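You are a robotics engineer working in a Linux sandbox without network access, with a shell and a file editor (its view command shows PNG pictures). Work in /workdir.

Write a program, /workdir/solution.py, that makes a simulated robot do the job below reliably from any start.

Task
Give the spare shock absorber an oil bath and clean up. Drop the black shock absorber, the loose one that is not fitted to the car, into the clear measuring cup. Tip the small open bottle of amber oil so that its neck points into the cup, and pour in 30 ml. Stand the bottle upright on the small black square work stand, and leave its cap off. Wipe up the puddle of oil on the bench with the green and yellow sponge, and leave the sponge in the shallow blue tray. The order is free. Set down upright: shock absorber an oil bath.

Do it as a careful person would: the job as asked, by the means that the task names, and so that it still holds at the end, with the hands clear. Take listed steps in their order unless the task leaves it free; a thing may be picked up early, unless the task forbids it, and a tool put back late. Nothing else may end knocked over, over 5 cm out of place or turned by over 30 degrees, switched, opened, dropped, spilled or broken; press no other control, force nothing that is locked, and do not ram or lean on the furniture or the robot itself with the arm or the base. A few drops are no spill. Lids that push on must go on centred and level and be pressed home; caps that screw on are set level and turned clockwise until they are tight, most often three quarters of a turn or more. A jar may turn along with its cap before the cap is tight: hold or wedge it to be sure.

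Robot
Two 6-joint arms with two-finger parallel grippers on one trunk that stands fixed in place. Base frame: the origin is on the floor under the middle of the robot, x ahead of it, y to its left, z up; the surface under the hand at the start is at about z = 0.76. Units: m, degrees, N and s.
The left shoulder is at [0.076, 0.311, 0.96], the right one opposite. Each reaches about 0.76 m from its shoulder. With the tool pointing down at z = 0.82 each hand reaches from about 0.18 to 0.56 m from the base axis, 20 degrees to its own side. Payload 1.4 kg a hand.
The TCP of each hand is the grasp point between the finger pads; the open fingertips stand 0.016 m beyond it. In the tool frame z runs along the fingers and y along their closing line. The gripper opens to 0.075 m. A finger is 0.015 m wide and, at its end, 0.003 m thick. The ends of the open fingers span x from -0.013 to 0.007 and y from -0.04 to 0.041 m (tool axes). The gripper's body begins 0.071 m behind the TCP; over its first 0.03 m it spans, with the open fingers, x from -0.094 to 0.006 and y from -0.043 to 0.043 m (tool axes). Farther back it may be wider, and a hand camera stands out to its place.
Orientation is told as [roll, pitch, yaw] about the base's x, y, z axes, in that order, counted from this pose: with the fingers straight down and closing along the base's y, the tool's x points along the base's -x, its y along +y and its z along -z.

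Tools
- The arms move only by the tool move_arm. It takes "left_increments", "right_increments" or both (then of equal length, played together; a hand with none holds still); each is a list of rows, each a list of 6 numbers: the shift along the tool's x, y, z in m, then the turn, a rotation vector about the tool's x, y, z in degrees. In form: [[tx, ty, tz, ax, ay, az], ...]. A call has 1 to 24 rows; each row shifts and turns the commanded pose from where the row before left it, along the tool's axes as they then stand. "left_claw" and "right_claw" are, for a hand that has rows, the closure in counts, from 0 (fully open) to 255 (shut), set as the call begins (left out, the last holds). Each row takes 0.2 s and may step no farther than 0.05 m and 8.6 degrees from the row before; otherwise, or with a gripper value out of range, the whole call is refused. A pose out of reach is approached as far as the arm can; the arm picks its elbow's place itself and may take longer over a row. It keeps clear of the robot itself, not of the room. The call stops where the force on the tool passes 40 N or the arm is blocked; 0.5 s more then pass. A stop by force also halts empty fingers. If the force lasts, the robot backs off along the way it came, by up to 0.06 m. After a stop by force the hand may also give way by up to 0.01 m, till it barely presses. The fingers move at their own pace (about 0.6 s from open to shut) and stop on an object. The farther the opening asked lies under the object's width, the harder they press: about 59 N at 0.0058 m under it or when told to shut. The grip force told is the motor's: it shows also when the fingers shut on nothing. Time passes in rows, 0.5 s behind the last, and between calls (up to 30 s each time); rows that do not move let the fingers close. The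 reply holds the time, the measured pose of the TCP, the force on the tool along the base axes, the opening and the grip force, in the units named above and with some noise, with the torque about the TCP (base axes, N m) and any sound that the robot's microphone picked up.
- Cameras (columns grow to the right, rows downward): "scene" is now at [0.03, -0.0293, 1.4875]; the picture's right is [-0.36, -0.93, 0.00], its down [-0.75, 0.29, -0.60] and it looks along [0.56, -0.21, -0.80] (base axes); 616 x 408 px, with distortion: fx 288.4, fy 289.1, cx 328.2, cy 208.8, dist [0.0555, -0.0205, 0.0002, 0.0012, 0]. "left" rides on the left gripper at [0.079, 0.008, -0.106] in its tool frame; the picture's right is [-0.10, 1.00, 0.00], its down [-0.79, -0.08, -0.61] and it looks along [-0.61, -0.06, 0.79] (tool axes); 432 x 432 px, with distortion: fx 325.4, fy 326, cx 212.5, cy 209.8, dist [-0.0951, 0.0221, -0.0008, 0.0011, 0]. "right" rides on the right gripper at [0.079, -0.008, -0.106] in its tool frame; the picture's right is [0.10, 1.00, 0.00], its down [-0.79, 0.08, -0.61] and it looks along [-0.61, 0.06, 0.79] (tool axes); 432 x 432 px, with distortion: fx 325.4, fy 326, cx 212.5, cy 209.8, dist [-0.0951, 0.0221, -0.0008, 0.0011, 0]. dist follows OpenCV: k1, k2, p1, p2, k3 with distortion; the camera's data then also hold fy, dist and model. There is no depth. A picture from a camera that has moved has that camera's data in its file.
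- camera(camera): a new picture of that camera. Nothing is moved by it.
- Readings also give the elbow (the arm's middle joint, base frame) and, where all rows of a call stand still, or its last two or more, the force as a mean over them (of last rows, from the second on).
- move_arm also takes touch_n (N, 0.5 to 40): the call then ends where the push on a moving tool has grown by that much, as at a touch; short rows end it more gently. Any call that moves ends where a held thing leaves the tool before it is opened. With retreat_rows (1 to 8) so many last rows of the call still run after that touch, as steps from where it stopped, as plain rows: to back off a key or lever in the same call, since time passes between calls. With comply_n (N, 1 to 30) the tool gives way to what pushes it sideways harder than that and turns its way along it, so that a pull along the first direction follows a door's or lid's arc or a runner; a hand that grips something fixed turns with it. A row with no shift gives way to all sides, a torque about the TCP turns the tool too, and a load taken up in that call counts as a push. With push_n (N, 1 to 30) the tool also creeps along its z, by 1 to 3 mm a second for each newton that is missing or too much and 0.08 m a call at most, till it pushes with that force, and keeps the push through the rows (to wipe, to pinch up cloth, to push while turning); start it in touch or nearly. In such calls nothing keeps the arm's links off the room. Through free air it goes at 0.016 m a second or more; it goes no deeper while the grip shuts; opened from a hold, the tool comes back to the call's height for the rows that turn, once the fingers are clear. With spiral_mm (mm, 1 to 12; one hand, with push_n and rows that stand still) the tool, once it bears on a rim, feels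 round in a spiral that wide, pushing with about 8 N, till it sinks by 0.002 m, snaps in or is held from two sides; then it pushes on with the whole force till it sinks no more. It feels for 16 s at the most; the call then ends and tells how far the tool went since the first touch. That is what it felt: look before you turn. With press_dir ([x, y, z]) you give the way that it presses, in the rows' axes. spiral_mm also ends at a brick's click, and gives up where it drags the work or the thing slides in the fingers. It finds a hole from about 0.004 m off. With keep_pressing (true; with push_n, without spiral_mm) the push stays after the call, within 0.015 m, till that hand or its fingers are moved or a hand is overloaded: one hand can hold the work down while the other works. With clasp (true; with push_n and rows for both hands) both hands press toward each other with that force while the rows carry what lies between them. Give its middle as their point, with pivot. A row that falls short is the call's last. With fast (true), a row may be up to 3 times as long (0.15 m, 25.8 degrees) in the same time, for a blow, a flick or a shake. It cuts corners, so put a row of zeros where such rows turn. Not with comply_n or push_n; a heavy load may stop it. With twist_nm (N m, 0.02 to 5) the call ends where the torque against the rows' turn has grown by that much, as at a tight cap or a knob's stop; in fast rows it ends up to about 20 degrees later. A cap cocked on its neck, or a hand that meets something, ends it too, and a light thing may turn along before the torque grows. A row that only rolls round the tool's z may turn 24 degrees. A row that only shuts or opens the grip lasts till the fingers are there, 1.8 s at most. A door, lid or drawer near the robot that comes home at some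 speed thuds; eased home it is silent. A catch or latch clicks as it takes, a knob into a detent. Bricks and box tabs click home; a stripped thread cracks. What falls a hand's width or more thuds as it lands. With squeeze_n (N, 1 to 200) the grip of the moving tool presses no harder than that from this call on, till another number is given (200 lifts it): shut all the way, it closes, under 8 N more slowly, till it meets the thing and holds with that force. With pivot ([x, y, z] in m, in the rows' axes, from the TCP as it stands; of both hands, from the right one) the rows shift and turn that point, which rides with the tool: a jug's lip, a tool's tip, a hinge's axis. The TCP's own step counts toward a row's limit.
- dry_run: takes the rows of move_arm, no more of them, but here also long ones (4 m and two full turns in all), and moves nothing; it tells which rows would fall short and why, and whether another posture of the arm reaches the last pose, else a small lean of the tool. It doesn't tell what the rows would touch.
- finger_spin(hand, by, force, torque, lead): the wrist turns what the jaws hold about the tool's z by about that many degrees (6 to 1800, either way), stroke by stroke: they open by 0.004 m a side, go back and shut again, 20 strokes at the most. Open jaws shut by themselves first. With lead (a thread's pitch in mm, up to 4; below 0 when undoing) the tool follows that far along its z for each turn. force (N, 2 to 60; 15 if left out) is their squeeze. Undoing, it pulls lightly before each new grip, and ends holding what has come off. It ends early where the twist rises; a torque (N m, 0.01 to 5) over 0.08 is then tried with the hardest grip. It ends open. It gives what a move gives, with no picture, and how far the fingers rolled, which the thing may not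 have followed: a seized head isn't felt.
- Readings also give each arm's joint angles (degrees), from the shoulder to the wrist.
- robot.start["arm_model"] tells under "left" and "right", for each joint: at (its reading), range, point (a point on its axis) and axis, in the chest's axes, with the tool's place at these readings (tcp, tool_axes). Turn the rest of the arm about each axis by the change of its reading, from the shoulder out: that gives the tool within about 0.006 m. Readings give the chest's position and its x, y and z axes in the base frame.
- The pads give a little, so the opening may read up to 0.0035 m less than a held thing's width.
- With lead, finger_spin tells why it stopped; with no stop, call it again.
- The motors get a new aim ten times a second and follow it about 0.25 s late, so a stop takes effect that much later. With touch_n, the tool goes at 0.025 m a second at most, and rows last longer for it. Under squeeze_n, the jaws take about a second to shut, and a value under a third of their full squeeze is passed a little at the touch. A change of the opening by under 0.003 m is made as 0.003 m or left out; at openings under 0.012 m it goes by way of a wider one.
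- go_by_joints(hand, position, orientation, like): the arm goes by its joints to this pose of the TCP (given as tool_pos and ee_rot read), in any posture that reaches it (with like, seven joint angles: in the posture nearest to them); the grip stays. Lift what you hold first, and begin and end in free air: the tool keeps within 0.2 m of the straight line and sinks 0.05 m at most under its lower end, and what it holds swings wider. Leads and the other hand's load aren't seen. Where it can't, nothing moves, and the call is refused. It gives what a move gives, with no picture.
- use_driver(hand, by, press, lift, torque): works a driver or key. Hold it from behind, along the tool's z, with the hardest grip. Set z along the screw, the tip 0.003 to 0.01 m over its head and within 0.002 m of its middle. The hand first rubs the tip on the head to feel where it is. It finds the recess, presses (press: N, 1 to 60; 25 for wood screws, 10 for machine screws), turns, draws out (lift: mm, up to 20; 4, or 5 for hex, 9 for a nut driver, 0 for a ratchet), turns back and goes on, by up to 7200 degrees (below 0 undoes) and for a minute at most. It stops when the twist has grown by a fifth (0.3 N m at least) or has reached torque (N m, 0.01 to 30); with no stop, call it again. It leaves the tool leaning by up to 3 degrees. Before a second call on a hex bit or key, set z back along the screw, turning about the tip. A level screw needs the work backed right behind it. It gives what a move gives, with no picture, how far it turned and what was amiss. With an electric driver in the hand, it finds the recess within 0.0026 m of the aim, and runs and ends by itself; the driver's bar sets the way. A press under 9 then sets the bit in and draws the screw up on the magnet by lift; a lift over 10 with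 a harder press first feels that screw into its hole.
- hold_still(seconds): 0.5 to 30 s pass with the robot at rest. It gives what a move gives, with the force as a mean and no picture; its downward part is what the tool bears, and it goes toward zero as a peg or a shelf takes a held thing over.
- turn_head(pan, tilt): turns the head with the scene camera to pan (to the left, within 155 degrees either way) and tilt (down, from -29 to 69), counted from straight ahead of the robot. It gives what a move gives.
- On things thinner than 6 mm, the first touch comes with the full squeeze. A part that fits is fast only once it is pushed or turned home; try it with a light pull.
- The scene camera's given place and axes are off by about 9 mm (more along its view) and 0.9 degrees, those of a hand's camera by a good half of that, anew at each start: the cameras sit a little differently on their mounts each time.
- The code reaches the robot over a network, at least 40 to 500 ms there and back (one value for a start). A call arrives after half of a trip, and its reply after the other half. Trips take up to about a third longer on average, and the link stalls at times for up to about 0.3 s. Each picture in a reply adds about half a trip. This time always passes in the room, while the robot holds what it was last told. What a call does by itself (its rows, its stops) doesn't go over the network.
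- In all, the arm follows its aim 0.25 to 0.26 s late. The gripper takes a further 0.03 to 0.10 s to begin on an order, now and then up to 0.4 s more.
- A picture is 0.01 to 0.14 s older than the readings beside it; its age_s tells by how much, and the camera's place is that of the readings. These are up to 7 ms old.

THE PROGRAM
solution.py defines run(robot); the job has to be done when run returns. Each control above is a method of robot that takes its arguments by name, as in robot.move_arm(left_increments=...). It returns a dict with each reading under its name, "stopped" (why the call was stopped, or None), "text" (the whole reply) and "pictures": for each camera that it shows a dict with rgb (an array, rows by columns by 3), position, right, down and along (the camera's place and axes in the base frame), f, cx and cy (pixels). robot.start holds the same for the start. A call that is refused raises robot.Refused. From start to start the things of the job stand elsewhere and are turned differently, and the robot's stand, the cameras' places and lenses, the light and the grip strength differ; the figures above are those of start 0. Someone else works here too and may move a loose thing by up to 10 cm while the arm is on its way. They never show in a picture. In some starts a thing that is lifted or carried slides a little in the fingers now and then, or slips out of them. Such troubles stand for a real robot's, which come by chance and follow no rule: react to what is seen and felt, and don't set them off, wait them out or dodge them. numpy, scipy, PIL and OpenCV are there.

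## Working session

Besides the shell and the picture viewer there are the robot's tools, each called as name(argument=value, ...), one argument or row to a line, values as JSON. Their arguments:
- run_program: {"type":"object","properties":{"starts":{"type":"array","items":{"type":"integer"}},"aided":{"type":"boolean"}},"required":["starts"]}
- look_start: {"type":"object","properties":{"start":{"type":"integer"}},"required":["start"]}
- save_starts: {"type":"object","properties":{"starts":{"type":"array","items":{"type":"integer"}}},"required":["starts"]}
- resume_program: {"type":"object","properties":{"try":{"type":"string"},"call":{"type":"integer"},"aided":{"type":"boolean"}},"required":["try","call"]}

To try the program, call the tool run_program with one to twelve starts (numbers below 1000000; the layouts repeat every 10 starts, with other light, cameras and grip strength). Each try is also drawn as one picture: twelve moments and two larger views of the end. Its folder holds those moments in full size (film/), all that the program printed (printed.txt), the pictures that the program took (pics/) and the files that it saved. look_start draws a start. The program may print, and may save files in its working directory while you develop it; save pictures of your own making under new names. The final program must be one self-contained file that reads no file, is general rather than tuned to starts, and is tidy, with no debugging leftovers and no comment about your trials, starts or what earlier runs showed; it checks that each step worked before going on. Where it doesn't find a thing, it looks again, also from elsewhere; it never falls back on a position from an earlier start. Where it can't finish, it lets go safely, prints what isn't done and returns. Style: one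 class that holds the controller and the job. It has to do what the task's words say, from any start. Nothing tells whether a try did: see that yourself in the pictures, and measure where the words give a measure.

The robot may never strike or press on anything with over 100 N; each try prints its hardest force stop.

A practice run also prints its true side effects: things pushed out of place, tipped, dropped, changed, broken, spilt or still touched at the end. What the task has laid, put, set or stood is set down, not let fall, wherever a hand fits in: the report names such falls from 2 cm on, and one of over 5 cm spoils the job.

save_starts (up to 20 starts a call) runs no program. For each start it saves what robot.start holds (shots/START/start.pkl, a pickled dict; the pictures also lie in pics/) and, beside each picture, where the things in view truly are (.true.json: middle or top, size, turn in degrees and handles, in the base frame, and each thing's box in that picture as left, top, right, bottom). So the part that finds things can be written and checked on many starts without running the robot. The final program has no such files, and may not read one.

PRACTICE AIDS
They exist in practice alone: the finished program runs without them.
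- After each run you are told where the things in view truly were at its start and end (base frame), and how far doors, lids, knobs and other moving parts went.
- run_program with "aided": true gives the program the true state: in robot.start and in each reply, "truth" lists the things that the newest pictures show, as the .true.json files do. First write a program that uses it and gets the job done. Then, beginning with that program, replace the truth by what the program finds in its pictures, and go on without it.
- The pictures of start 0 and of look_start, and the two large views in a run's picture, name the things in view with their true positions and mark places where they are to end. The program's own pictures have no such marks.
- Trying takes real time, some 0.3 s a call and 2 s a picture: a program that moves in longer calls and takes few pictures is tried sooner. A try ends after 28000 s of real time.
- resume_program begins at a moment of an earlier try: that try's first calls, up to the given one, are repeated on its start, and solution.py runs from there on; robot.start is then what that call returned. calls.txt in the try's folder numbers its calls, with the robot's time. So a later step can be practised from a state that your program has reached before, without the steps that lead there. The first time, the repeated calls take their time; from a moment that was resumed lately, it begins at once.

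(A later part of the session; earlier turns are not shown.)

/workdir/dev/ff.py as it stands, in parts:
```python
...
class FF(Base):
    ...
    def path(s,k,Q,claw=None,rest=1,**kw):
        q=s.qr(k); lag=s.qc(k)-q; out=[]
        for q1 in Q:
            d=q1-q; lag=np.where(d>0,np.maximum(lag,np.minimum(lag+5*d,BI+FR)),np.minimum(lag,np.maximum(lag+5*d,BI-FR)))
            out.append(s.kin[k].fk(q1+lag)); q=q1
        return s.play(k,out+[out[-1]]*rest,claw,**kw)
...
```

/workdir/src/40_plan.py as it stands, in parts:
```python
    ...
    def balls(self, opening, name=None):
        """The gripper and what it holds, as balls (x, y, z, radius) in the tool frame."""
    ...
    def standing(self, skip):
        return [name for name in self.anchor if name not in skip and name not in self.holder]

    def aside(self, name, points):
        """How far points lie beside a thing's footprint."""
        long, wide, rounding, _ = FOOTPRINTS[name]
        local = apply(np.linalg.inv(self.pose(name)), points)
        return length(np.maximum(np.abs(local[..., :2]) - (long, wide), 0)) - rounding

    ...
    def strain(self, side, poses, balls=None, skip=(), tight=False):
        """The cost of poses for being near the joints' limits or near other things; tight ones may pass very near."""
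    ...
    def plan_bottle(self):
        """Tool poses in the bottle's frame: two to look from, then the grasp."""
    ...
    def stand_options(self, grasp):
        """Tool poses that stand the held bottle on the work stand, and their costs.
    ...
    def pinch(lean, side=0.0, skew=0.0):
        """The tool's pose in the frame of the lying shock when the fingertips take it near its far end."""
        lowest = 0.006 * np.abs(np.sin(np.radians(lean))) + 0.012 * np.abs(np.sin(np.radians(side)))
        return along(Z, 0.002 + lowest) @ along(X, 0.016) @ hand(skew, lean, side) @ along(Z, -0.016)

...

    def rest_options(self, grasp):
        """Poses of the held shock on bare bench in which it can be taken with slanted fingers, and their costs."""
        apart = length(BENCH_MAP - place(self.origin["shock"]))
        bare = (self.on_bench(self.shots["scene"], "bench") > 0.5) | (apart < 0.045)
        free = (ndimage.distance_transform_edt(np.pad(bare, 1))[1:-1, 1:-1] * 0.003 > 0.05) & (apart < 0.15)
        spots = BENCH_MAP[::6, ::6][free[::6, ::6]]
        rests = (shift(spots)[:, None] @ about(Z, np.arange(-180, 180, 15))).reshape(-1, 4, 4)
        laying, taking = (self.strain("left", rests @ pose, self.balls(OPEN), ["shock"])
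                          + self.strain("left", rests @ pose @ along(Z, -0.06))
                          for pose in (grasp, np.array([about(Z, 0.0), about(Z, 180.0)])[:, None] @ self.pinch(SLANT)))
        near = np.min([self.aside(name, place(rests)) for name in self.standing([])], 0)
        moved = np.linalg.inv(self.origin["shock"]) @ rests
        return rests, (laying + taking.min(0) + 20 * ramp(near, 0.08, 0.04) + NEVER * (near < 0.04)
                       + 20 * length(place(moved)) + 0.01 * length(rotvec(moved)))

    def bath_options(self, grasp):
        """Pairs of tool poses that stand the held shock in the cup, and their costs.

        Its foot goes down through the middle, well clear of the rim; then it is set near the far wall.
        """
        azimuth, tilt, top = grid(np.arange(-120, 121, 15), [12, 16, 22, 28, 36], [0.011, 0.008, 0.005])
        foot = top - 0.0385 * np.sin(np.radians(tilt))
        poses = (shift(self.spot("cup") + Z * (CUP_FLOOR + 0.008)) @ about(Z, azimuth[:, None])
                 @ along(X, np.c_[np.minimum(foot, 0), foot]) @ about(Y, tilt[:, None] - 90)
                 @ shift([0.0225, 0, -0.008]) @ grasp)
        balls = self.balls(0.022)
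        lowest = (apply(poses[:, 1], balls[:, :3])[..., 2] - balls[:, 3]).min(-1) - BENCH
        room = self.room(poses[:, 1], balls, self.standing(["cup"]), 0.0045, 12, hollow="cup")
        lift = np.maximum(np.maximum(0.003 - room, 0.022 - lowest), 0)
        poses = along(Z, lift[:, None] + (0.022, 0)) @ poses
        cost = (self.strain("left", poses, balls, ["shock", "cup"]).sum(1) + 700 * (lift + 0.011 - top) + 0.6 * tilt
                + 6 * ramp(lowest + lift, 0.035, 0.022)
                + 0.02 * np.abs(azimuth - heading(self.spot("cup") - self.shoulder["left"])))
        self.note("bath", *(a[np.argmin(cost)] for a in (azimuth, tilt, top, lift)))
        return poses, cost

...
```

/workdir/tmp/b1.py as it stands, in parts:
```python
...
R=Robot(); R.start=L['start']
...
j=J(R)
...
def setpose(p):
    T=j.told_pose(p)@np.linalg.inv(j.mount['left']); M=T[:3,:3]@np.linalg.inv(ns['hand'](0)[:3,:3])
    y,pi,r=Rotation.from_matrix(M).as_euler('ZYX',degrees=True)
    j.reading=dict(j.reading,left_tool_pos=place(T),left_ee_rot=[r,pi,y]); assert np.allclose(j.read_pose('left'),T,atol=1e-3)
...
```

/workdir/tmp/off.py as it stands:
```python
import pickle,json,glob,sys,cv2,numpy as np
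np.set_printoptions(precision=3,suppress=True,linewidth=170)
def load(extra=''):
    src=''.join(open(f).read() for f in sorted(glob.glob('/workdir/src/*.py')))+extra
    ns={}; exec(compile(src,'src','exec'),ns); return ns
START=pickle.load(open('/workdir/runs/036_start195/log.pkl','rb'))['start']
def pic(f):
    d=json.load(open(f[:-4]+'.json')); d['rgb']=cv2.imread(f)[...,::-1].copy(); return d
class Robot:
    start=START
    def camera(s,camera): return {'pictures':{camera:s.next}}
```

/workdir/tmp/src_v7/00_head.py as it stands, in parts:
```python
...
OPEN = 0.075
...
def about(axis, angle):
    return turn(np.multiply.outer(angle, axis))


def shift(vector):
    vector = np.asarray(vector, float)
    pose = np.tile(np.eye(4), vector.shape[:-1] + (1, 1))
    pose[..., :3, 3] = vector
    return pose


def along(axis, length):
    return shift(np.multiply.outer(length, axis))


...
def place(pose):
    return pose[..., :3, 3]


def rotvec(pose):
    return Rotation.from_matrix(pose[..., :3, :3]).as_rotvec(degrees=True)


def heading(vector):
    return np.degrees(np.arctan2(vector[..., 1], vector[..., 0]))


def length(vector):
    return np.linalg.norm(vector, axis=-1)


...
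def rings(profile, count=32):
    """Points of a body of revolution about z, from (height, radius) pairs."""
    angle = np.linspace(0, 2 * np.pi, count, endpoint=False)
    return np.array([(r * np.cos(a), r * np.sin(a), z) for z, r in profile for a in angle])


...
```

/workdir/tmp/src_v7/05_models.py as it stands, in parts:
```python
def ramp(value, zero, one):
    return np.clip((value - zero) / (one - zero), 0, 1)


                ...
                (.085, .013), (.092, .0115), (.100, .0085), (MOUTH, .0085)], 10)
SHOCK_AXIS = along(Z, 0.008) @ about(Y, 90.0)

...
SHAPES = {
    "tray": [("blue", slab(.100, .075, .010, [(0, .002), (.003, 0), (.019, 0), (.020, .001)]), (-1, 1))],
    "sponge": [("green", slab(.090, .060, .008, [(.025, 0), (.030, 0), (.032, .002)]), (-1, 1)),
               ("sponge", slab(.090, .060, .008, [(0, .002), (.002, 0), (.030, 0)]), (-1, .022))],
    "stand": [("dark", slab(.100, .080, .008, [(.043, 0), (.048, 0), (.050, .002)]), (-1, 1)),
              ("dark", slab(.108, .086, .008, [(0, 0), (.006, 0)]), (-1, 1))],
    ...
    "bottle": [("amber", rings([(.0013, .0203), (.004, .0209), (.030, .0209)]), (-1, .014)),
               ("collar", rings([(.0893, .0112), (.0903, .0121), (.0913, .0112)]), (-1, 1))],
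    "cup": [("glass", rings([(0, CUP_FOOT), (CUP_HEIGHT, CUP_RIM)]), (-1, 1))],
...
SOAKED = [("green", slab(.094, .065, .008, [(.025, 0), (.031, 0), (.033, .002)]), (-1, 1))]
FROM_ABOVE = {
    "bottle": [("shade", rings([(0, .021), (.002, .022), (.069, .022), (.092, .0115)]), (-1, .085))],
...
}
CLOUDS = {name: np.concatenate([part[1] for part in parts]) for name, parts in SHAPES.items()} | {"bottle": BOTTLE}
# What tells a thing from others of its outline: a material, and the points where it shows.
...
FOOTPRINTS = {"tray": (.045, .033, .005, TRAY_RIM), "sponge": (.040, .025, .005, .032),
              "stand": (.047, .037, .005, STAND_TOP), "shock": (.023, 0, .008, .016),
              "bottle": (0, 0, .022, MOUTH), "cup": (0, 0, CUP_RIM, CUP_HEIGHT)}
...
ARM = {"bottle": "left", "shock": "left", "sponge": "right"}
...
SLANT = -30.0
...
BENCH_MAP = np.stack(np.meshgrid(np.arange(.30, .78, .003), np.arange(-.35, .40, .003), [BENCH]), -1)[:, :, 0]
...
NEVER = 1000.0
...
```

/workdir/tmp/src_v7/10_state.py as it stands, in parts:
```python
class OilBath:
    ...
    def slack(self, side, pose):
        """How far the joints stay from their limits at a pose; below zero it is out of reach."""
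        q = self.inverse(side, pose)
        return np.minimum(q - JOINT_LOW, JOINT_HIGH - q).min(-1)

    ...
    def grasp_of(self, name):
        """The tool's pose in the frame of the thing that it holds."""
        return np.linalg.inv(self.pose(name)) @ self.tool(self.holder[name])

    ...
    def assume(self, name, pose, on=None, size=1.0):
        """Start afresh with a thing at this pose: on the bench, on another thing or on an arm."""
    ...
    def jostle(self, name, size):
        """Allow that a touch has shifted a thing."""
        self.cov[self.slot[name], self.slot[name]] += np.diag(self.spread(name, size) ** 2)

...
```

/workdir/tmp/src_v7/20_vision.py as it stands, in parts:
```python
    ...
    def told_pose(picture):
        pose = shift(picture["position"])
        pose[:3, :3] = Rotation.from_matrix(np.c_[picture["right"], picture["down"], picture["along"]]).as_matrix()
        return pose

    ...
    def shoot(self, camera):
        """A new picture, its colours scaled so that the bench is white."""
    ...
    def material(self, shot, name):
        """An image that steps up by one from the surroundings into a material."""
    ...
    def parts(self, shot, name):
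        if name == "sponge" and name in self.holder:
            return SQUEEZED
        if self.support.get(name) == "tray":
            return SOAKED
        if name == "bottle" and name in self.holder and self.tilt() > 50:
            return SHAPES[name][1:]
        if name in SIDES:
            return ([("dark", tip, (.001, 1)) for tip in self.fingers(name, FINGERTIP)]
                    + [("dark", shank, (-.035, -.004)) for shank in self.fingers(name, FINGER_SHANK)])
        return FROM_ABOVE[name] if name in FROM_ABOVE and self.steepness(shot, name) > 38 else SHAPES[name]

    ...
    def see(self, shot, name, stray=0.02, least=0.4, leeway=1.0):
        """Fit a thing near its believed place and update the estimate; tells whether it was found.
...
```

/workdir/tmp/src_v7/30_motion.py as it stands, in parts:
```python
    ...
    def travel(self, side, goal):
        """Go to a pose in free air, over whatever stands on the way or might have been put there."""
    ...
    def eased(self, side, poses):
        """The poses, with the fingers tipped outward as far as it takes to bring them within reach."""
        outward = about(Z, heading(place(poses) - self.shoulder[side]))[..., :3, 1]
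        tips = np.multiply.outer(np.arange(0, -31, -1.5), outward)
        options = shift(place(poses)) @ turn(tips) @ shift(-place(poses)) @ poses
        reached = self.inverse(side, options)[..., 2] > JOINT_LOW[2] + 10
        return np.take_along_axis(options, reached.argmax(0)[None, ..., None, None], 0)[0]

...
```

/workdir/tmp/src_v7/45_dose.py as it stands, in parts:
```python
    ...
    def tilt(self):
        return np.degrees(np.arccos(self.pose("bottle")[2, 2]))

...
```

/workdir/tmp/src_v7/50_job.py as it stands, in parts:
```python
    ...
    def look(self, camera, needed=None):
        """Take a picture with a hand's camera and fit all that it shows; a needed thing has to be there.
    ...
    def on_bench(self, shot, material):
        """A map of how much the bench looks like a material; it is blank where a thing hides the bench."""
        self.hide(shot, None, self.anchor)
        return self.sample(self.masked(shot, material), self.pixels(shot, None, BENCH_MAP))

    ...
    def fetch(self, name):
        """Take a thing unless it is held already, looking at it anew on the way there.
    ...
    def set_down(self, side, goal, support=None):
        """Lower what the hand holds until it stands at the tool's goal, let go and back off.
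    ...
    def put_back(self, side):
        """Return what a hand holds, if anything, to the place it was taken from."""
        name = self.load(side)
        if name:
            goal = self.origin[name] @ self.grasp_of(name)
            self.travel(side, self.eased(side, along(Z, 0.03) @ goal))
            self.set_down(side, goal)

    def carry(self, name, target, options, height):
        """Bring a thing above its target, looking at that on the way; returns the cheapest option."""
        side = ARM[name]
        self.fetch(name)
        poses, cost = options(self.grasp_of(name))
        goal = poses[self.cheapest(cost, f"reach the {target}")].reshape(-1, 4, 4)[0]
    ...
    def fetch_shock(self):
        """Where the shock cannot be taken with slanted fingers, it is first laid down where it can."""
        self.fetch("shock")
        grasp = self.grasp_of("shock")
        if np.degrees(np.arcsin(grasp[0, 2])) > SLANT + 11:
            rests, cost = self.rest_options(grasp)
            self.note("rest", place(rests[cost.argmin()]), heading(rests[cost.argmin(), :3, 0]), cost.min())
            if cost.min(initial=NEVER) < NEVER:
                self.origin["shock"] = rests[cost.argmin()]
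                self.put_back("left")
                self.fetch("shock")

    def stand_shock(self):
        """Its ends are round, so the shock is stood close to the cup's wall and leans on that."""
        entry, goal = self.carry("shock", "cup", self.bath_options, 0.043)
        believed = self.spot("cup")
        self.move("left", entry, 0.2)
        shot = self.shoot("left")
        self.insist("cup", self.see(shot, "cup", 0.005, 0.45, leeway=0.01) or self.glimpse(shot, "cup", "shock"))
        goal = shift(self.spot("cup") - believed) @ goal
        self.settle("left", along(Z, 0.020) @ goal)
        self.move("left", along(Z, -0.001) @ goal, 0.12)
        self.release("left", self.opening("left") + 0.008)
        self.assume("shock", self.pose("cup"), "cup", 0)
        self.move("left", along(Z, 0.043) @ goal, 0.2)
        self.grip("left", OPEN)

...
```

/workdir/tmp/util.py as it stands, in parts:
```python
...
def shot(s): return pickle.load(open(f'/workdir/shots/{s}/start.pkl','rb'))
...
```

View /workdir/tmp/a.png

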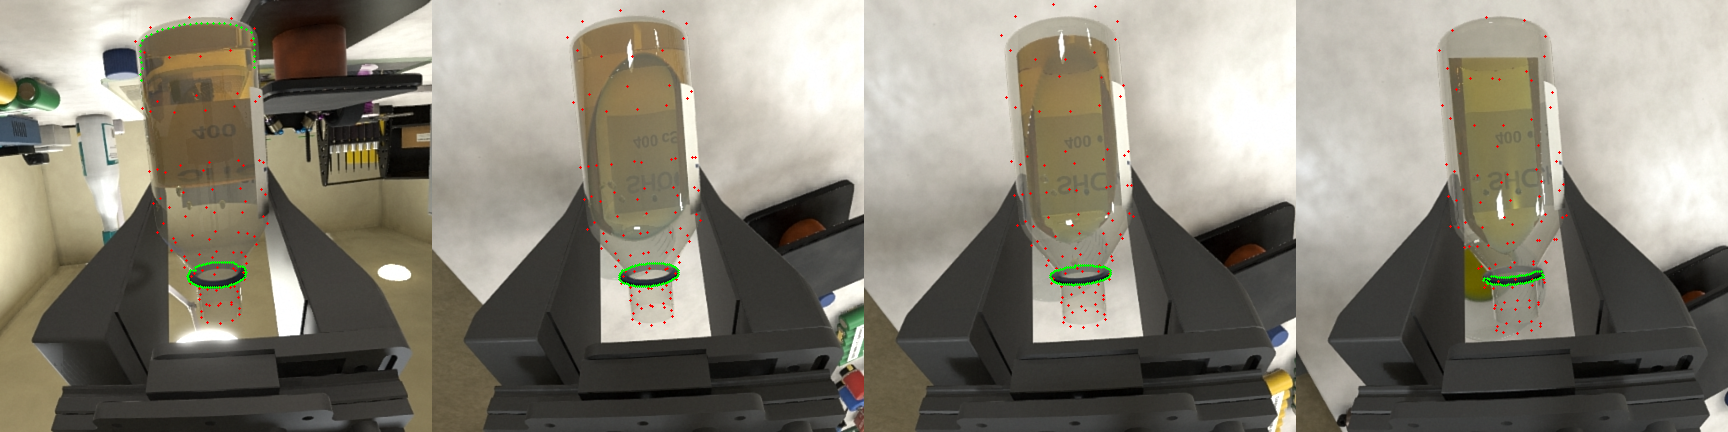

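```bash
cd /workdir && cat >> tmp/b1.py <<'E'
rows=[[],[]]
for n in '113 122 129 142 145 148 155'.split():
    R.next=pic(f'/workdir/runs/048_start226/pics/{n}_left.png'); setpose(R.next); shot=j.shoot('left')
    c=shot['rgb'][245:335,172:262,::-1]; m=(np.clip(j.material(shot,'collar')[245:335,172:262],0,1)*255).astype(np.uint8)
    rows[0].append(cv2.resize(c,(270,270),interpolation=cv2.INTER_CUBIC)); rows[1].append(cv2.resize(cv2.cvtColor(m,cv2.COLOR_GRAY2BGR),(270,270)))
cv2.imwrite('/workdir/tmp/a.png',np.vstack([np.hstack(r) for r in rows]))
E
python tmp/b1.py >/dev/null
```

```text
(no output)
```

View /workdir/tmp/a.png

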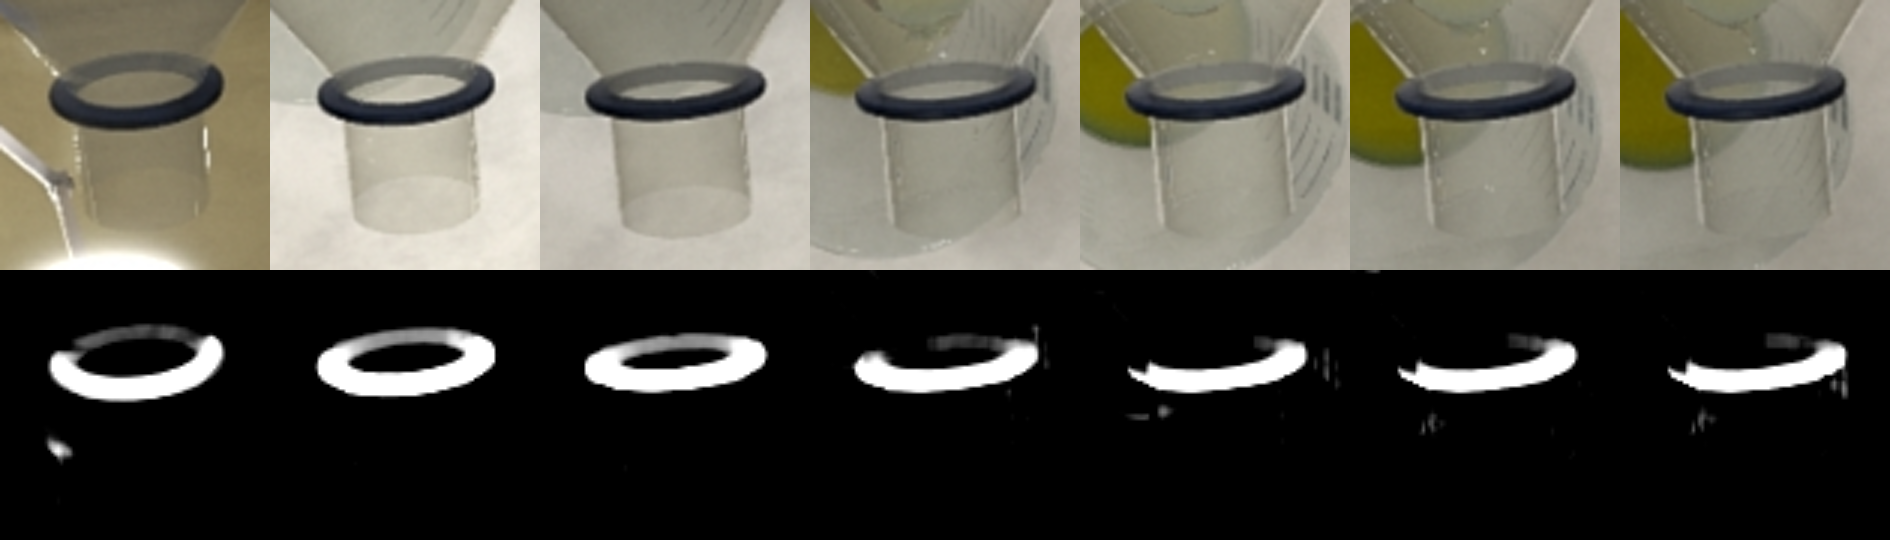

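```bash
cd /workdir
cat > tmp/b2.py <<'E'
"""b2.py: in-hand tilt tracking over logged pours, for several variants"""
import sys; sys.path.insert(0,'/workdir/tmp')
from off import *
from multiprocessing import Pool
from scipy.spatial.transform import Rotation
ns=load(); O=ns['OilBath']; place=ns['place']; S=ns['SHAPES']; rings=ns['rings']
col=S['bottle'][1]
class Base(O):
    def note(s,*a): pass
def variant(parts):
    class V(Base):
        def parts(s,shot,name):
            if name=='bottle' and name in s.holder and s.tilt()>50: return parts
            return super().parts(shot,name)
    return V
foot=lambda r,top:('glass',rings([(0,r-.002),(.002,r),(.03,r)]),(-1,top))
VAR={'now':Base,'near':variant([(col[0],col[1],(.0896,1))]),'near+foot':variant([(col[0],col[1],(.0896,1)),foot(.022,.01)]),'foot':variant([col,foot(.022,.01)])}
exec(open('/workdir/tmp/b2v.py').read())
KEYS=('state','cov','anchor','holder','reading','posture','white','done','support','misses','puddle','poured')
def one(d):
    try: L=pickle.load(open(d+'/log.pkl','rb'))
    except Exception: return
    sh=[e for e in L['log'] if e[0]=='shoot']; seq=[]
    for k,e in enumerate(sh[:-1]):
        if e[2]['holder'].get('bottle') and L['pics'][e[1]]['camera']=='left' and 'pour' not in e[2]['done']:
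            t=sh[k+1][2]['truth'].get('shock oil bottle')
            if not t or 'tilt' not in t: return
            if seq and any(not x[2]['holder'].get('bottle') for x in sh[seq[-1][3]:k]): seq=[]
            seq.append((e[1],e[2],t['tilt'],k))
    if len(seq)<4 or len(seq[0][1]['state'])!=78: return
    out={}
    for name,V in VAR.items():
        R=Robot(); R.start=L['start']; j=V(R); sn=pickle.loads(pickle.dumps(seq[0][1]))
        for k in KEYS: setattr(j,k,sn.get(k,{}))
        errs=[]
        for i,sn,t,_ in seq:
            j.reading=sn['reading']; R.next=L['pics'][i]; shot=j.shoot('left'); j.jostle('bottle',.1); ok=j.see(shot,'bottle',stray=.01)
            g=np.linalg.inv(j.grasp_of('bottle')); errs.append((j.tilt()-t,ok,np.degrees(np.arctan2(g[0,2],-g[2,2]))))
        out[name]=np.array(errs)
    return d.split('/')[-1],out
def hard():
    L=pickle.load(open('/workdir/runs/049_start226/log.pkl','rb'))
    for name,V in VAR.items():
        sn=pickle.loads(pickle.dumps(next(e[2] for e in L['log'] if e[0]=='shoot' and e[1]==21))); R=Robot(); R.start=L['start']; j=V(R)
        for k in KEYS: setattr(j,k,sn[k])
        o=[]
        for n in '113 122 126 129 132 135 138 142 145 148 151 155'.split():
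            R.next=p=pic(f'/workdir/runs/048_start226/pics/{n}_left.png'); T=j.told_pose(p)@np.linalg.inv(j.mount['left'])
            y,pi,r=Rotation.from_matrix(T[:3,:3]@np.linalg.inv(ns['hand'](0)[:3,:3])).as_euler('ZYX',degrees=True)
            j.reading=dict(j.reading,left_tool_pos=place(T),left_ee_rot=[r,pi,y]); shot=j.shoot('left'); j.jostle('bottle',.1); ok=j.see(shot,'bottle',stray=.01)
            g=np.linalg.inv(j.grasp_of('bottle')); o.append('%.0f%s'%(np.degrees(np.arctan2(g[0,2],-g[2,2])),'' if ok else '!'))
        print('%-10s'%name,*o,place(g)*1000)
if __name__=='__main__':
    hard()
    ds=[d for d in sorted(glob.glob('/workdir/runs/*')) if int(d.split('/')[-1][:3])>=21]
    with Pool(6) as p: res=[r for r in p.map(one,ds) if r]
    pickle.dump(res,open('/workdir/tmp/b2.pkl','wb')); print(len(res),'pours')
    for name in VAR:
        e=[r[1][name][1:,0] for r in res]; last=np.array([x[-1] for x in e]); al=np.concatenate(e); d=np.concatenate([np.diff(x) for x in e])
        print('%-10s all %.1f+-%.1f last %.1f+-%.1f step sd %.2f max %.1f fails %d'%(name,al.mean(),al.std(),last.mean(),last.std(),d.std(),np.abs(d).max(),sum((r[1][name][:,1]==0).sum() for r in res)),'worst',[(res[i][0][:3]+res[i][0][9:],round(float(last[i]),1)) for i in np.argsort(-np.abs(last))[:4]])
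    print('turned in hand:',[(r[0][:3]+r[0][9:],round(float(np.ptp(r[1]['now'][:,2])))) for r in res if np.ptp(r[1]['now'][:,2])>3])
E
echo "" > tmp/b2v.py; nproc; time OMP_NUM_THREADS=1 OPENBLAS_NUM_THREADS=1 python tmp/b2.py
```

```text
2
now        -63 -60 -59 -56 -55 -55 -55 -55 -49 -47 -46 -46 [47.116 -0.477 38.314]
near       -63 -60 -60 -56 -56 -55 -55 -55 -55 -55 -55 -55 [51.769  0.025 33.561]
near+foot  -63 -59 -58 -55 -54 -54 -54 -54 -55 -55 -55 -55 [51.562  0.032 33.703]
foot       -63 -59 -58 -55 -54 -54 -54 -54 -54 -54 -54 -52 [51.455 -0.126 34.177]
74 pours
now        all -3.8+-3.5 last -3.3+-1.8 step sd 4.08 max 11.0 fails 0 worst [('029160', -8.9), ('047183', -7.4), ('025130', -6.3), ('025136', -6.3)]
near       all -3.2+-3.4 last -2.6+-1.7 step sd 4.09 max 11.5 fails 0 worst [('025136', -5.8), ('025130', -5.6), ('029166', -5.5), ('024114', -5.5)]
near+foot  all -4.4+-3.5 last -3.5+-1.7 step sd 4.20 max 11.5 fails 0 worst [('025136', -6.7), ('025139', -6.4), ('02183', -6.2), ('025130', -6.1)]
foot       all -4.3+-3.5 last -3.6+-1.7 step sd 4.15 max 11.3 fails 0 worst [('047183', -7.1), ('025136', -6.6), ('025139', -6.3), ('025130', -6.2)]
turned in hand: [('02188', 3), ('02193', 3), ('023104', 4), ('024114', 4), ('025133', 4), ('025139', 4), ('02673', 8), ('029160', 18), ('032183', 4), ('036191', 4), ('047183', 19)]
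real	1m41.301s
user	2m55.795s
sys	0m8.503s
```

```bash
cd /workdir && sed -i "s/t=sh\[k+1\]\[2\]\['truth'\]/t=e[2]['truth']/; s/Pool(6)/Pool(2)/" tmp/b2.py && cat >> tmp/b2.py <<'E'
    for r in res:
        if np.ptp(r[1]['now'][:,2])>4 or max(np.ptp(r[1][n][:,2]) for n in VAR)>5:
            print(r[0])
            for n in VAR: print('   %-10s'%n,'pitch',*['%.0f'%x for x in r[1][n][:,2]],'| err',*['%.0f'%x for x in r[1][n][:,0]])
E
echo "del VAR['foot']" > tmp/b2v.py; OMP_NUM_THREADS=1 OPENBLAS_NUM_THREADS=1 python tmp/b2.py
```

```text
now        -63 -60 -59 -56 -55 -55 -55 -55 -49 -47 -46 -46 [47.116 -0.477 38.314]
near       -63 -60 -60 -56 -56 -55 -55 -55 -55 -55 -55 -55 [51.769  0.025 33.561]
near+foot  -63 -59 -58 -55 -54 -54 -54 -54 -55 -55 -55 -55 [51.562  0.032 33.703]
74 pours
now        all -1.2+-1.1 last -1.5+-1.4 step sd 0.75 max 11.6 fails 0 worst [('029160', -10.9), ('047183', -6.4), ('046210', -2.9), ('025130', -2.3)]
near       all -0.6+-0.6 last -0.7+-0.6 step sd 0.52 max 3.5 fails 0 worst [('046210', -1.9), ('025136', -1.8), ('024111', -1.7), ('035196', -1.6)]
near+foot  all -1.8+-0.8 last -1.6+-0.8 step sd 0.58 max 1.9 fails 0 worst [('024111', -3.4), ('036191', -3.2), ('046210', -2.9), ('026141', 2.7)]
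turned in hand: [('02188', 3), ('02193', 3), ('023104', 4), ('024114', 4), ('025133', 4), ('025139', 4), ('02673', 8), ('029160', 18), ('032183', 4), ('036191', 4), ('047183', 19)]
024_start114
   now        pitch -60 -57 -56 -56 -56 -56 -56 | err -0 0 -0 -1 -1 -1 -1
   near       pitch -60 -58 -57 -56 -56 -56 -55 | err -0 1 -0 -1 -1 -1 -1
   near+foot  pitch -60 -58 -57 -57 -57 -56 -56 | err -0 0 -0 -0 -1 -1 -1
025_start133
   now        pitch -63 -60 -60 -59 -59 -59 -59 -59 -59 | err 3 1 -1 -1 -1 -1 -1 -1 -2
   near       pitch -63 -61 -60 -60 -60 -59 -59 -59 -59 | err 3 1 -0 -1 -1 -1 -1 -1 -1
   near+foot  pitch -63 -59 -57 -58 -58 -58 -58 -58 -58 | err 3 -1 -3 -2 -3 -3 -3 -2 -2
026_start73
   now        pitch -63 -57 -56 -56 -56 -55 -55 -55 | err 2 1 -1 -0 -1 -0 -1 -1
   near       pitch -63 -58 -57 -56 -56 -56 -56 -55 | err 2 2 0 0 -0 -0 -1 -1
   near+foot  pitch -63 -53 -53 -53 -54 -54 -54 -55 | err 2 -3 -4 -3 -2 -2 -2 -2
029_start160
   now        pitch -59 -57 -57 -57 -55 -54 -54 -41 -43 | err -1 -1 -2 -2 -2 -1 -2 -13 -11
   near       pitch -59 -58 -57 -57 -56 -54 -54 -53 -54 | err -1 -1 -2 -1 -2 -1 -2 -3 -0
   near+foot  pitch -59 -57 -57 -56 -55 -54 -54 -53 -53 | err -1 -1 -3 -2 -2 -1 -2 -2 -1
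032_start183
   now        pitch -63 -60 -60 -60 -59 -59 -59 -59 -59 | err 3 0 -0 -1 -0 -0 -1 -0 -1
   near       pitch -63 -61 -60 -60 -60 -60 -60 -60 -60 | err 3 1 0 -0 1 0 -0 0 -0
   near+foot  pitch -63 -59 -58 -58 -58 -58 -58 -58 -58 | err 3 -1 -3 -3 -1 -2 -2 -1 -1
036_start191
   now        pitch -59 -56 -55 -55 -55 -55 -55 -55 | err -1 -0 -2 -1 -1 -1 -2 -2
   near       pitch -59 -57 -56 -56 -56 -56 -56 -55 | err -1 1 -1 -0 -0 -0 -1 -1
   near+foot  pitch -59 -55 -54 -54 -54 -54 -53 -54 | err -1 -1 -3 -2 -2 -3 -3 -3
047_start183
   now        pitch -63 -50 -50 -49 -49 -49 -49 -45 -44 -44 -44 -44 -44 -44 | err 1 -1 -1 -2 -1 -2 -1 -5 -7 -7 -7 -6 -7 -6
   near       pitch -63 -50 -50 -50 -49 -49 -49 -50 -50 -50 -50 -50 -50 -50 | err 1 -1 -1 -1 -1 -2 -1 -1 -1 -1 -1 -1 -1 -0
   near+foot  pitch -63 -48 -49 -49 -48 -48 -49 -49 -49 -50 -49 -50 -50 -50 | err 1 -3 -1 -2 -2 -3 -1 -1 -1 -1 -1 -1 -1 -0
```

```bash
cd /workdir && python - <<'E'
import re
def sub(f,a,b):
    s=open(f).read(); assert s.count(a)==1,(f,a,s.count(a)); open(f,'w').write(s.replace(a,b))
sub('src/05_models.py','SHOCK_AXIS = along','COLLAR = rings([(.0893, .0112), (.0903, .0121), (.0913, .0112)])\nSHOCK_AXIS = along')
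sub('src/05_models.py','("collar", rings([(.0893, .0112), (.0903, .0121), (.0913, .0112)]), (-1, 1))]','("collar", COLLAR, (-1, 1))]')
sub('src/05_models.py','FROM_ABOVE = {','FROM_ABOVE = {')
sub('src/05_models.py','CLOUDS = {name','# Of the tipped bottle only the near arc of the collar shows well: the far one lies behind the shoulder.\nTIPPED = [("collar", COLLAR, (.0896, 1))]\nCLOUDS = {name')
sub('src/20_vision.py','return SHAPES[name][1:]','return TIPPED')
s=open('src/40_plan.py').read(); a=s.index('    def rest_options'); b=s.index('    def bath_options')
s=s[:a]+'''    def find_rest(self, name, retakes):
        """Pick a spot of bare bench for a held thing, near where it was taken from; tells whether there is one.

        The hand has to be able to lay it there, and to take it again by one of the given grasps.
        """
        side, radius = ARM[name], np.hypot(*FOOTPRINTS[name][:2]) + FOOTPRINTS[name][2]
        apart = length(BENCH_MAP - place(self.origin[name]))
        bare = (self.on_bench(self.shots["scene"], "bench") > 0.5) | (apart < 0.045)
        free = (ndimage.distance_transform_edt(np.pad(bare, 1))[1:-1, 1:-1] * 0.003 > radius + 0.02) & (apart < 0.15)
        spots = BENCH_MAP[::6, ::6][free[::6, ::6]]
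        if not len(spots):
            return False
        rests = (shift(spots)[:, None] @ about(Z, np.arange(-180, 180, 15))).reshape(-1, 4, 4)
        laying, taking = (self.strain(side, rests @ pose, self.balls(OPEN), [name])
                          + self.strain(side, rests @ pose @ along(Z, -0.06))
                          for pose in (self.grasp_of(name), retakes.reshape(-1, 1, 4, 4)))
        gap = np.min([self.aside(other, place(rests)) for other in self.standing([])], 0) - radius
        moved = np.linalg.inv(self.origin[name]) @ rests
        cost = (laying + taking.min(0) + 20 * ramp(gap, 0.05, 0.01) + NEVER * (gap < 0.01)
                + 20 * length(place(moved)) + 0.01 * length(rotvec(moved)))
        self.note("rest", name, place(rests[cost.argmin()]), heading(rests[cost.argmin(), :3, 0]), cost.min())
        if cost.min() < NEVER:
            self.origin[name] = rests[cost.argmin()]
        return cost.min() < NEVER

'''+s[b:]
open('src/40_plan.py','w').write(s)
sub('src/50_job.py','''        """Return what a hand holds, if anything, to the place it was taken from."""
        name = self.load(side)
        if name:
            goal = self.origin[name] @ self.grasp_of(name)
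            self.travel(side, self.eased(side, along(Z, 0.03) @ goal))
            self.set_down(side, goal)
''','''        """Return what a hand holds, if anything, to the place it was taken from.

        If it has turned in the fingers so that this is out of reach, it is put down close by.
        """
        name = self.load(side)
        if name:
            if self.slack(side, self.origin[name] @ self.grasp_of(name)) < 0:
                self.find_rest(name, self.grasp_of(name))
            self.travel(side, self.eased(side, along(Z, 0.03) @ self.origin[name] @ self.grasp_of(name)))
            self.look(side)
            self.set_down(side, self.origin[name] @ self.grasp_of(name))
''')
s=open('src/50_job.py').read(); a=s.index('        grasp = self.grasp_of("shock")\n'); b=s.index('    def stand_shock')
s=s[:a]+'''        lean = np.degrees(np.arcsin(self.grasp_of("shock")[0, 2]))
        if lean > SLANT + 11 and self.find_rest("shock", about(Z, [0.0, 180.0]) @ self.pinch(SLANT)):
            self.put_back("left")
            self.fetch("shock")

'''+s[b:]
open('src/50_job.py','w').write(s)
E
cat > tmp/b3.py <<'E'
"""b3.py: with the bottle turned in the fingers: stand reachable? origin reachable? rest found? regrasp plannable?"""
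import sys; sys.path.insert(0,'/workdir/tmp')
from off import *
ns=load(); O=ns['OilBath']; globals().update({k:ns[k] for k in 'place about along Y Z X heading length shift'.split()})
class J(O):
    def note(s,k,*a):
        if k=='rest': s.rest=a
KEYS=('state','cov','anchor','holder','reading','posture','white','done','support','misses','puddle','poured')
seen=set()
for d in sorted(glob.glob('/workdir/runs/*/log.pkl'))[::-1]:
    lay=d.split('/')[-2][-1]
    if lay in seen or int(d.split('/')[-2][:3])<29: continue
    L=pickle.load(open(d,'rb')); sh=[e for e in L['log'] if e[0]=='shoot']
    k=next((k for k,e in enumerate(sh) if e[2]['holder'].get('bottle')),None)
    if k is None or not any(e[0]=='assume' and e[1]=='bottle' for e in L['log']): continue
    seen.add(lay); sc=[e for e in sh[:k] if L['pics'][e[1]]['camera']=='scene'][-1]
    org=next(e[2] for e in L['log'] if e[0]=='assume' and e[1]=='bottle' and e[3]=='left'); o=[]
    for turn in (4,8,13,20):
        R=Robot(); R.start=L['start']; j=J(R); sn=pickle.loads(pickle.dumps(sh[k][2]))
        for key in KEYS: setattr(j,key,sn.get(key,{}))
        R.next=L['pics'][sc[1]]; j.shoot('scene'); j.origin['bottle']=org.copy()
        g=j.grasp_of('bottle'); p=place(g); g2=shift(p)@about(g[:3,1],float(turn))@shift(-p)@g
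        j.anchor['bottle']=np.linalg.inv(g2); j.state[j.slot['bottle']]=0
        lean=np.degrees(np.arccos(-g2[2,2])); st=j.stand_options(g2)[1].min()<1000; sl=j.slack('left',org@g2); t='%.0f: stand %d slack %.0f'%(lean,st,sl)
        if sl<0:
            ok=j.find_rest('bottle',g2); t+=' rest %d %s c%.0f'%(ok,np.round(1000*(j.rest[1]-place(org))[:2]).astype(int),j.rest[3])
            j.assume('bottle',j.origin['bottle'],None,.2)
            try: j.plan_bottle()
            except Exception as e: t+=' NO REGRASP'
        o.append(t)
    print(d.split('/')[-2],' | '.join(o))
E
python tmp/b3.py
```

```text
049_start226 59: stand 1 slack 23 | 55: stand 1 slack 14 | 50: stand 1 slack -8 rest 1 [-35  -9] c1 | 43: stand 0 slack -17 rest 1 [-53   9] c1
047_start217 56: stand 1 slack 56 | 52: stand 1 slack 51 | 47: stand 1 slack 43 | 40: stand 1 slack 30
047_start214 59: stand 1 slack 28 | 55: stand 1 slack 20 | 50: stand 1 slack 6 | 43: stand 0 slack -17 rest 1 [-35  24] c1
047_start212 56: stand 1 slack 56 | 52: stand 1 slack 51 | 47: stand 1 slack 44 | 40: stand 1 slack 31
047_start193 56: stand 1 slack 46 | 52: stand 1 slack 49 | 47: stand 1 slack 53 | 40: stand 1 slack 59
046_start210 56: stand 1 slack 42 | 52: stand 1 slack 36 | 47: stand 1 slack 27 | 40: stand 1 slack 6
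046_start199 56: stand 1 slack 4 | 52: stand 1 slack -17 rest 1 [-14 -10] c1 | 47: stand 1 slack -17 rest 1 [-32 -10] c1 | 40: stand 1 slack -17 rest 1 [-68   8] c2
046_start195 56: stand 1 slack 39 | 52: stand 1 slack 33 | 47: stand 1 slack 22 | 40: stand 1 slack -4 rest 1 [-24   2] c1
036_start191 56: stand 1 slack 50 | 52: stand 1 slack 45 | 47: stand 1 slack 36 | 40: stand 1 slack 21
030_start178 56: stand 1 slack 67 | 52: stand 1 slack 63 | 47: stand 1 slack 57 | 40: stand 1 slack 46
```

```bash
cd /workdir && cat build.sh && cat > dev/fake3.py <<'E'

class Fake(Dev):
    fails=2
    def stand_bottle(s):
        if s.fails:
            s.fails-=1; raise RuntimeError('faked: no way')
        super().stand_bottle()
    def slack(s,side,pose):
        sl=super().slack(side,pose)
        return -1 if np.ndim(sl)==0 else sl
JOB=Fake
E
./build.sh dev/fake3.py; grep -n "self.slack(" src/*.py
```

```text
#!/bin/bash
cd /workdir; cat src/*.py dev/hooks.py "$@" > solution.py; python -c "import ast;ast.parse(open('solution.py').read())"; wc -l solution.py
1594 solution.py
src/40_plan.py:51:        slack = self.slack(side, poses)
src/50_job.py:176:            if self.slack(side, self.origin[name] @ self.grasp_of(name)) < 0:
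```

run_program(
  starts=[229,226,224,221],
  aided=true,
)

```text
start 229: the program ran to its end; ended at 377 s after 200 calls; force stops 0; side effects: none; picture: runs/050_start229/film.png
truly, at the start (base frame, m): shock absorber middle [0.436, 0.103, 0.768], turned -36.0 degrees; measuring cup middle [0.537, 0.173, 0.79], turned 72.0 degrees; shock oil bottle middle [0.635, -0.054, 0.814], turned -162.0 degrees; car work stand top [0.67, 0.05, 0.81], turned 180.0 degrees; sponge middle [0.426, -0.165, 0.776]; parts tray middle [0.592, -0.305, 0.77], turned 67.0 degrees
truly, at the end (base frame, m): shock absorber middle [0.552, 0.169, 0.794], turned -160.0 degrees; measuring cup middle [0.541, 0.171, 0.79], turned 73.0 degrees; shock oil bottle middle [0.669, 0.051, 0.864], turned -164.0 degrees; car work stand top [0.67, 0.05, 0.81], turned 180.0 degrees; sponge middle [0.59, -0.315, 0.78]; parts tray middle [0.59, -0.315, 0.77], turned 68.0 degrees
truly, parts that move: front left car wheel turns from 0 (shut) to 360 (open) degrees: -0 at the start, -0 to -0 on the way, -0 at the end; left steering hub turns from -18 (shut) to 18 (open) degrees: -0 at the start, -0 to -0 on the way, -0 at the end; front suspension arm turns from 0 (shut) to 6 (open) degrees: -0 at the start, -0 to -0 on the way, -0 at the end; front suspension arm turns from 0 (shut) to 6 (open) degrees: -0 at the start, -0 to -0 on the way, -0 at the end; front right car wheel turns from 0 (shut) to 360 (open) degrees: -0 at the start, -0 to -0 on the way, -0 at the end; right steering hub turns from -18 (shut) to 18 (open) degrees: -0 at the start, -0 to -0 on the way, -0 at the end; charger mode dial turns from 0 (shut) to 120 (open) degrees: 0 at the start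, 0 to 0 on the way, 0 at the end; front suspension arm turns from 0 (shut) to 6 (open) degrees: -0 at the start, -0 to -0 on the way, -0 at the end
stand_bottle: faked: no way
stand_bottle: faked: no way
The cup was last measured at 29.7 ml of oil.

start 226: the program ran to its end; ended at 357 s after 212 calls; force stops 0; side effects: none; picture: runs/050_start226/film.png
truly, at the start (base frame, m): shock absorber middle [0.466, 0.08, 0.768], turned -9.0 degrees; measuring cup middle [0.569, 0.163, 0.79], turned 62.0 degrees; shock oil bottle middle [0.652, -0.041, 0.814], turned 143.0 degrees; car work stand top [0.72, 0.05, 0.81], turned 180.0 degrees; sponge middle [0.482, -0.202, 0.776]; parts tray middle [0.653, -0.199, 0.77], turned 38.0 degrees
truly, at the end (base frame, m): shock absorber middle [0.582, 0.161, 0.794], turned 5.0 degrees; measuring cup middle [0.57, 0.164, 0.79], turned 64.0 degrees; shock oil bottle middle [0.719, 0.052, 0.864], turned 169.0 degrees; car work stand top [0.72, 0.05, 0.81], turned 180.0 degrees; sponge middle [0.647, -0.206, 0.78]; parts tray middle [0.645, -0.204, 0.77], turned 40.0 degrees
truly, parts that move: front left car wheel turns from 0 (shut) to 360 (open) degrees: -0 at the start, -0 to -0 on the way, -0 at the end; front suspension arm turns from 0 (shut) to 6 (open) degrees: -0 at the start, -0 to -0 on the way, -0 at the end; front suspension arm turns from 0 (shut) to 6 (open) degrees: -0 at the start, -0 to -0 on the way, -0 at the end; right steering hub turns from -18 (shut) to 18 (open) degrees: -0 at the start, -0 to -0 on the way, -0 at the end; front right car wheel turns from 0 (shut) to 360 (open) degrees: -0 at the start, -0 to -0 on the way, -0 at the end; kitchen scale tare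 button slides from 0 (shut) to 2 (open) mm: -0 at the start, -0 to -0 on the way, -0 at the end; left steering hub turns from -18 (shut) to 18 (open) degrees: -0 at the start, -0 to -0 on the way, -0 at the end; charger mode dial turns from 0 (shut) to 120 (open) degrees: 0 at the start, 0 to 0 on the way, 0 at the end
stand_bottle: faked: no way
stand_bottle: faked: no way
stand_bottle: the bottle slipped from the fingers
The cup was last measured at 29.6 ml of oil.

start 224: the program ran to its end; ended at 421 s after 189 calls; force stops 0; side effects: none; picture: runs/050_start224/film.png
truly, at the start (base frame, m): shock absorber middle [0.467, 0.166, 0.768], turned 20.0 degrees; measuring cup middle [0.585, 0.138, 0.79], turned -154.0 degrees; shock oil bottle middle [0.64, -0.057, 0.814], turned -15.0 degrees; car work stand top [0.72, 0.05, 0.81], turned 180.0 degrees; sponge middle [0.466, -0.14, 0.776]; parts tray middle [0.621, -0.187, 0.77], turned 110.0 degrees
truly, at the end (base frame, m): shock absorber middle [0.597, 0.137, 0.793], turned -162.0 degrees; measuring cup middle [0.588, 0.138, 0.79], turned -153.0 degrees; shock oil bottle middle [0.709, 0.055, 0.864], turned 15.0 degrees; car work stand top [0.72, 0.05, 0.81], turned 180.0 degrees; sponge middle [0.619, -0.197, 0.78]; parts tray middle [0.617, -0.198, 0.77], turned 111.0 degrees
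truly, parts that move: front left car wheel turns from 0 (shut) to 360 (open) degrees: -0 at the start, -0 to -0 on the way, -0 at the end; front suspension arm turns from 0 (shut) to 6 (open) degrees: -0 at the start, -0 to -0 on the way, -0 at the end; front suspension arm turns from 0 (shut) to 6 (open) degrees: -0 at the start, -0 to -0 on the way, -0 at the end; right steering hub turns from -18 (shut) to 18 (open) degrees: -0 at the start, -0 to -0 on the way, -0 at the end; front right car wheel turns from 0 (shut) to 360 (open) degrees: -0 at the start, -0 to -0 on the way, -0 at the end; left steering hub turns from -18 (shut) to 18 (open) degrees: -0 at the start, -0 to -0 on the way, -0 at the end; charger mode dial turns from 0 (shut) to 120 (open) degrees: 0 at the start, 0 to 0 on the way, 0 at the end; motor shaft turns from 0 (shut) to 360 (open) degrees: 0 at the start, 0 to 0 on the way, 0 at the end
stand_bottle: faked: no way
stand_bottle: faked: no way
The cup was last measured at 29.6 ml of oil.

start 221: the program ran to its end; ended at 322 s after 198 calls; force stops 0; side effects: none; picture: runs/050_start221/film.png
truly, at the start (base frame, m): shock absorber middle [0.545, 0.268, 0.768], turned -149.0 degrees; measuring cup middle [0.442, 0.188, 0.79], turned 85.0 degrees; shock oil bottle middle [0.62, 0.008, 0.814], turned 174.0 degrees; car work stand top [0.67, 0.15, 0.81], turned -180.0 degrees; sponge middle [0.434, -0.069, 0.776]; parts tray middle [0.593, -0.101, 0.77], turned -51.0 degrees; motor wire middle [0.701, -0.362, 0.762], turned -80.0 degrees; solder reel middle [0.715, -0.456, 0.772], turned -90.0 degrees; battery pack middle [0.705, -0.12, 0.771], turned -94.0 degrees; electric motor middle [0.805,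 -0.27, 0.787], turned -90.0 degrees; electric motor middle [0.805, -0.33, 0.787], turned -90.0 degrees; battery pack middle [0.775, -0.11, 0.771], turned -87.0 degrees
truly, at the end (base frame, m): shock absorber middle [0.46, 0.185, 0.794], turned -179.0 degrees; measuring cup middle [0.45, 0.187, 0.79], turned 88.0 degrees; shock oil bottle middle [0.671, 0.149, 0.864], turned 176.0 degrees; car work stand top [0.67, 0.15, 0.81], turned 180.0 degrees; sponge middle [0.584, -0.095, 0.78]; parts tray middle [0.582, -0.096, 0.77], turned -51.0 degrees
truly, parts that move: front left car wheel turns from 0 (shut) to 360 (open) degrees: -0 at the start, -0 to -0 on the way, -0 at the end; front suspension arm turns from 0 (shut) to 6 (open) degrees: -0 at the start, -0 to -0 on the way, -0 at the end; front suspension arm turns from 0 (shut) to 6 (open) degrees: -0 at the start, -0 to -0 on the way, -0 at the end; front right car wheel turns from 0 (shut) to 360 (open) degrees: -0 at the start, -0 to -0 on the way, -0 at the end; right steering hub turns from -18 (shut) to 18 (open) degrees: -0 at the start, -0 to -0 on the way, -0 at the end; left steering hub turns from -18 (shut) to 18 (open) degrees: -0 at the start, -0 to -0 on the way, -0 at the end; charger mode dial turns from 0 (shut) to 120 (open) degrees: 0 at the start, 0 to 0 on the way, 0 at the end; front suspension arm turns from 0 (shut) to 6 (open) degrees: -0 at the start, -0 to -0 on the way, -0 at the end
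stand_bottle: faked: no way
stand_bottle: faked: no way
The cup was last measured at 30.5 ml of oil.
```

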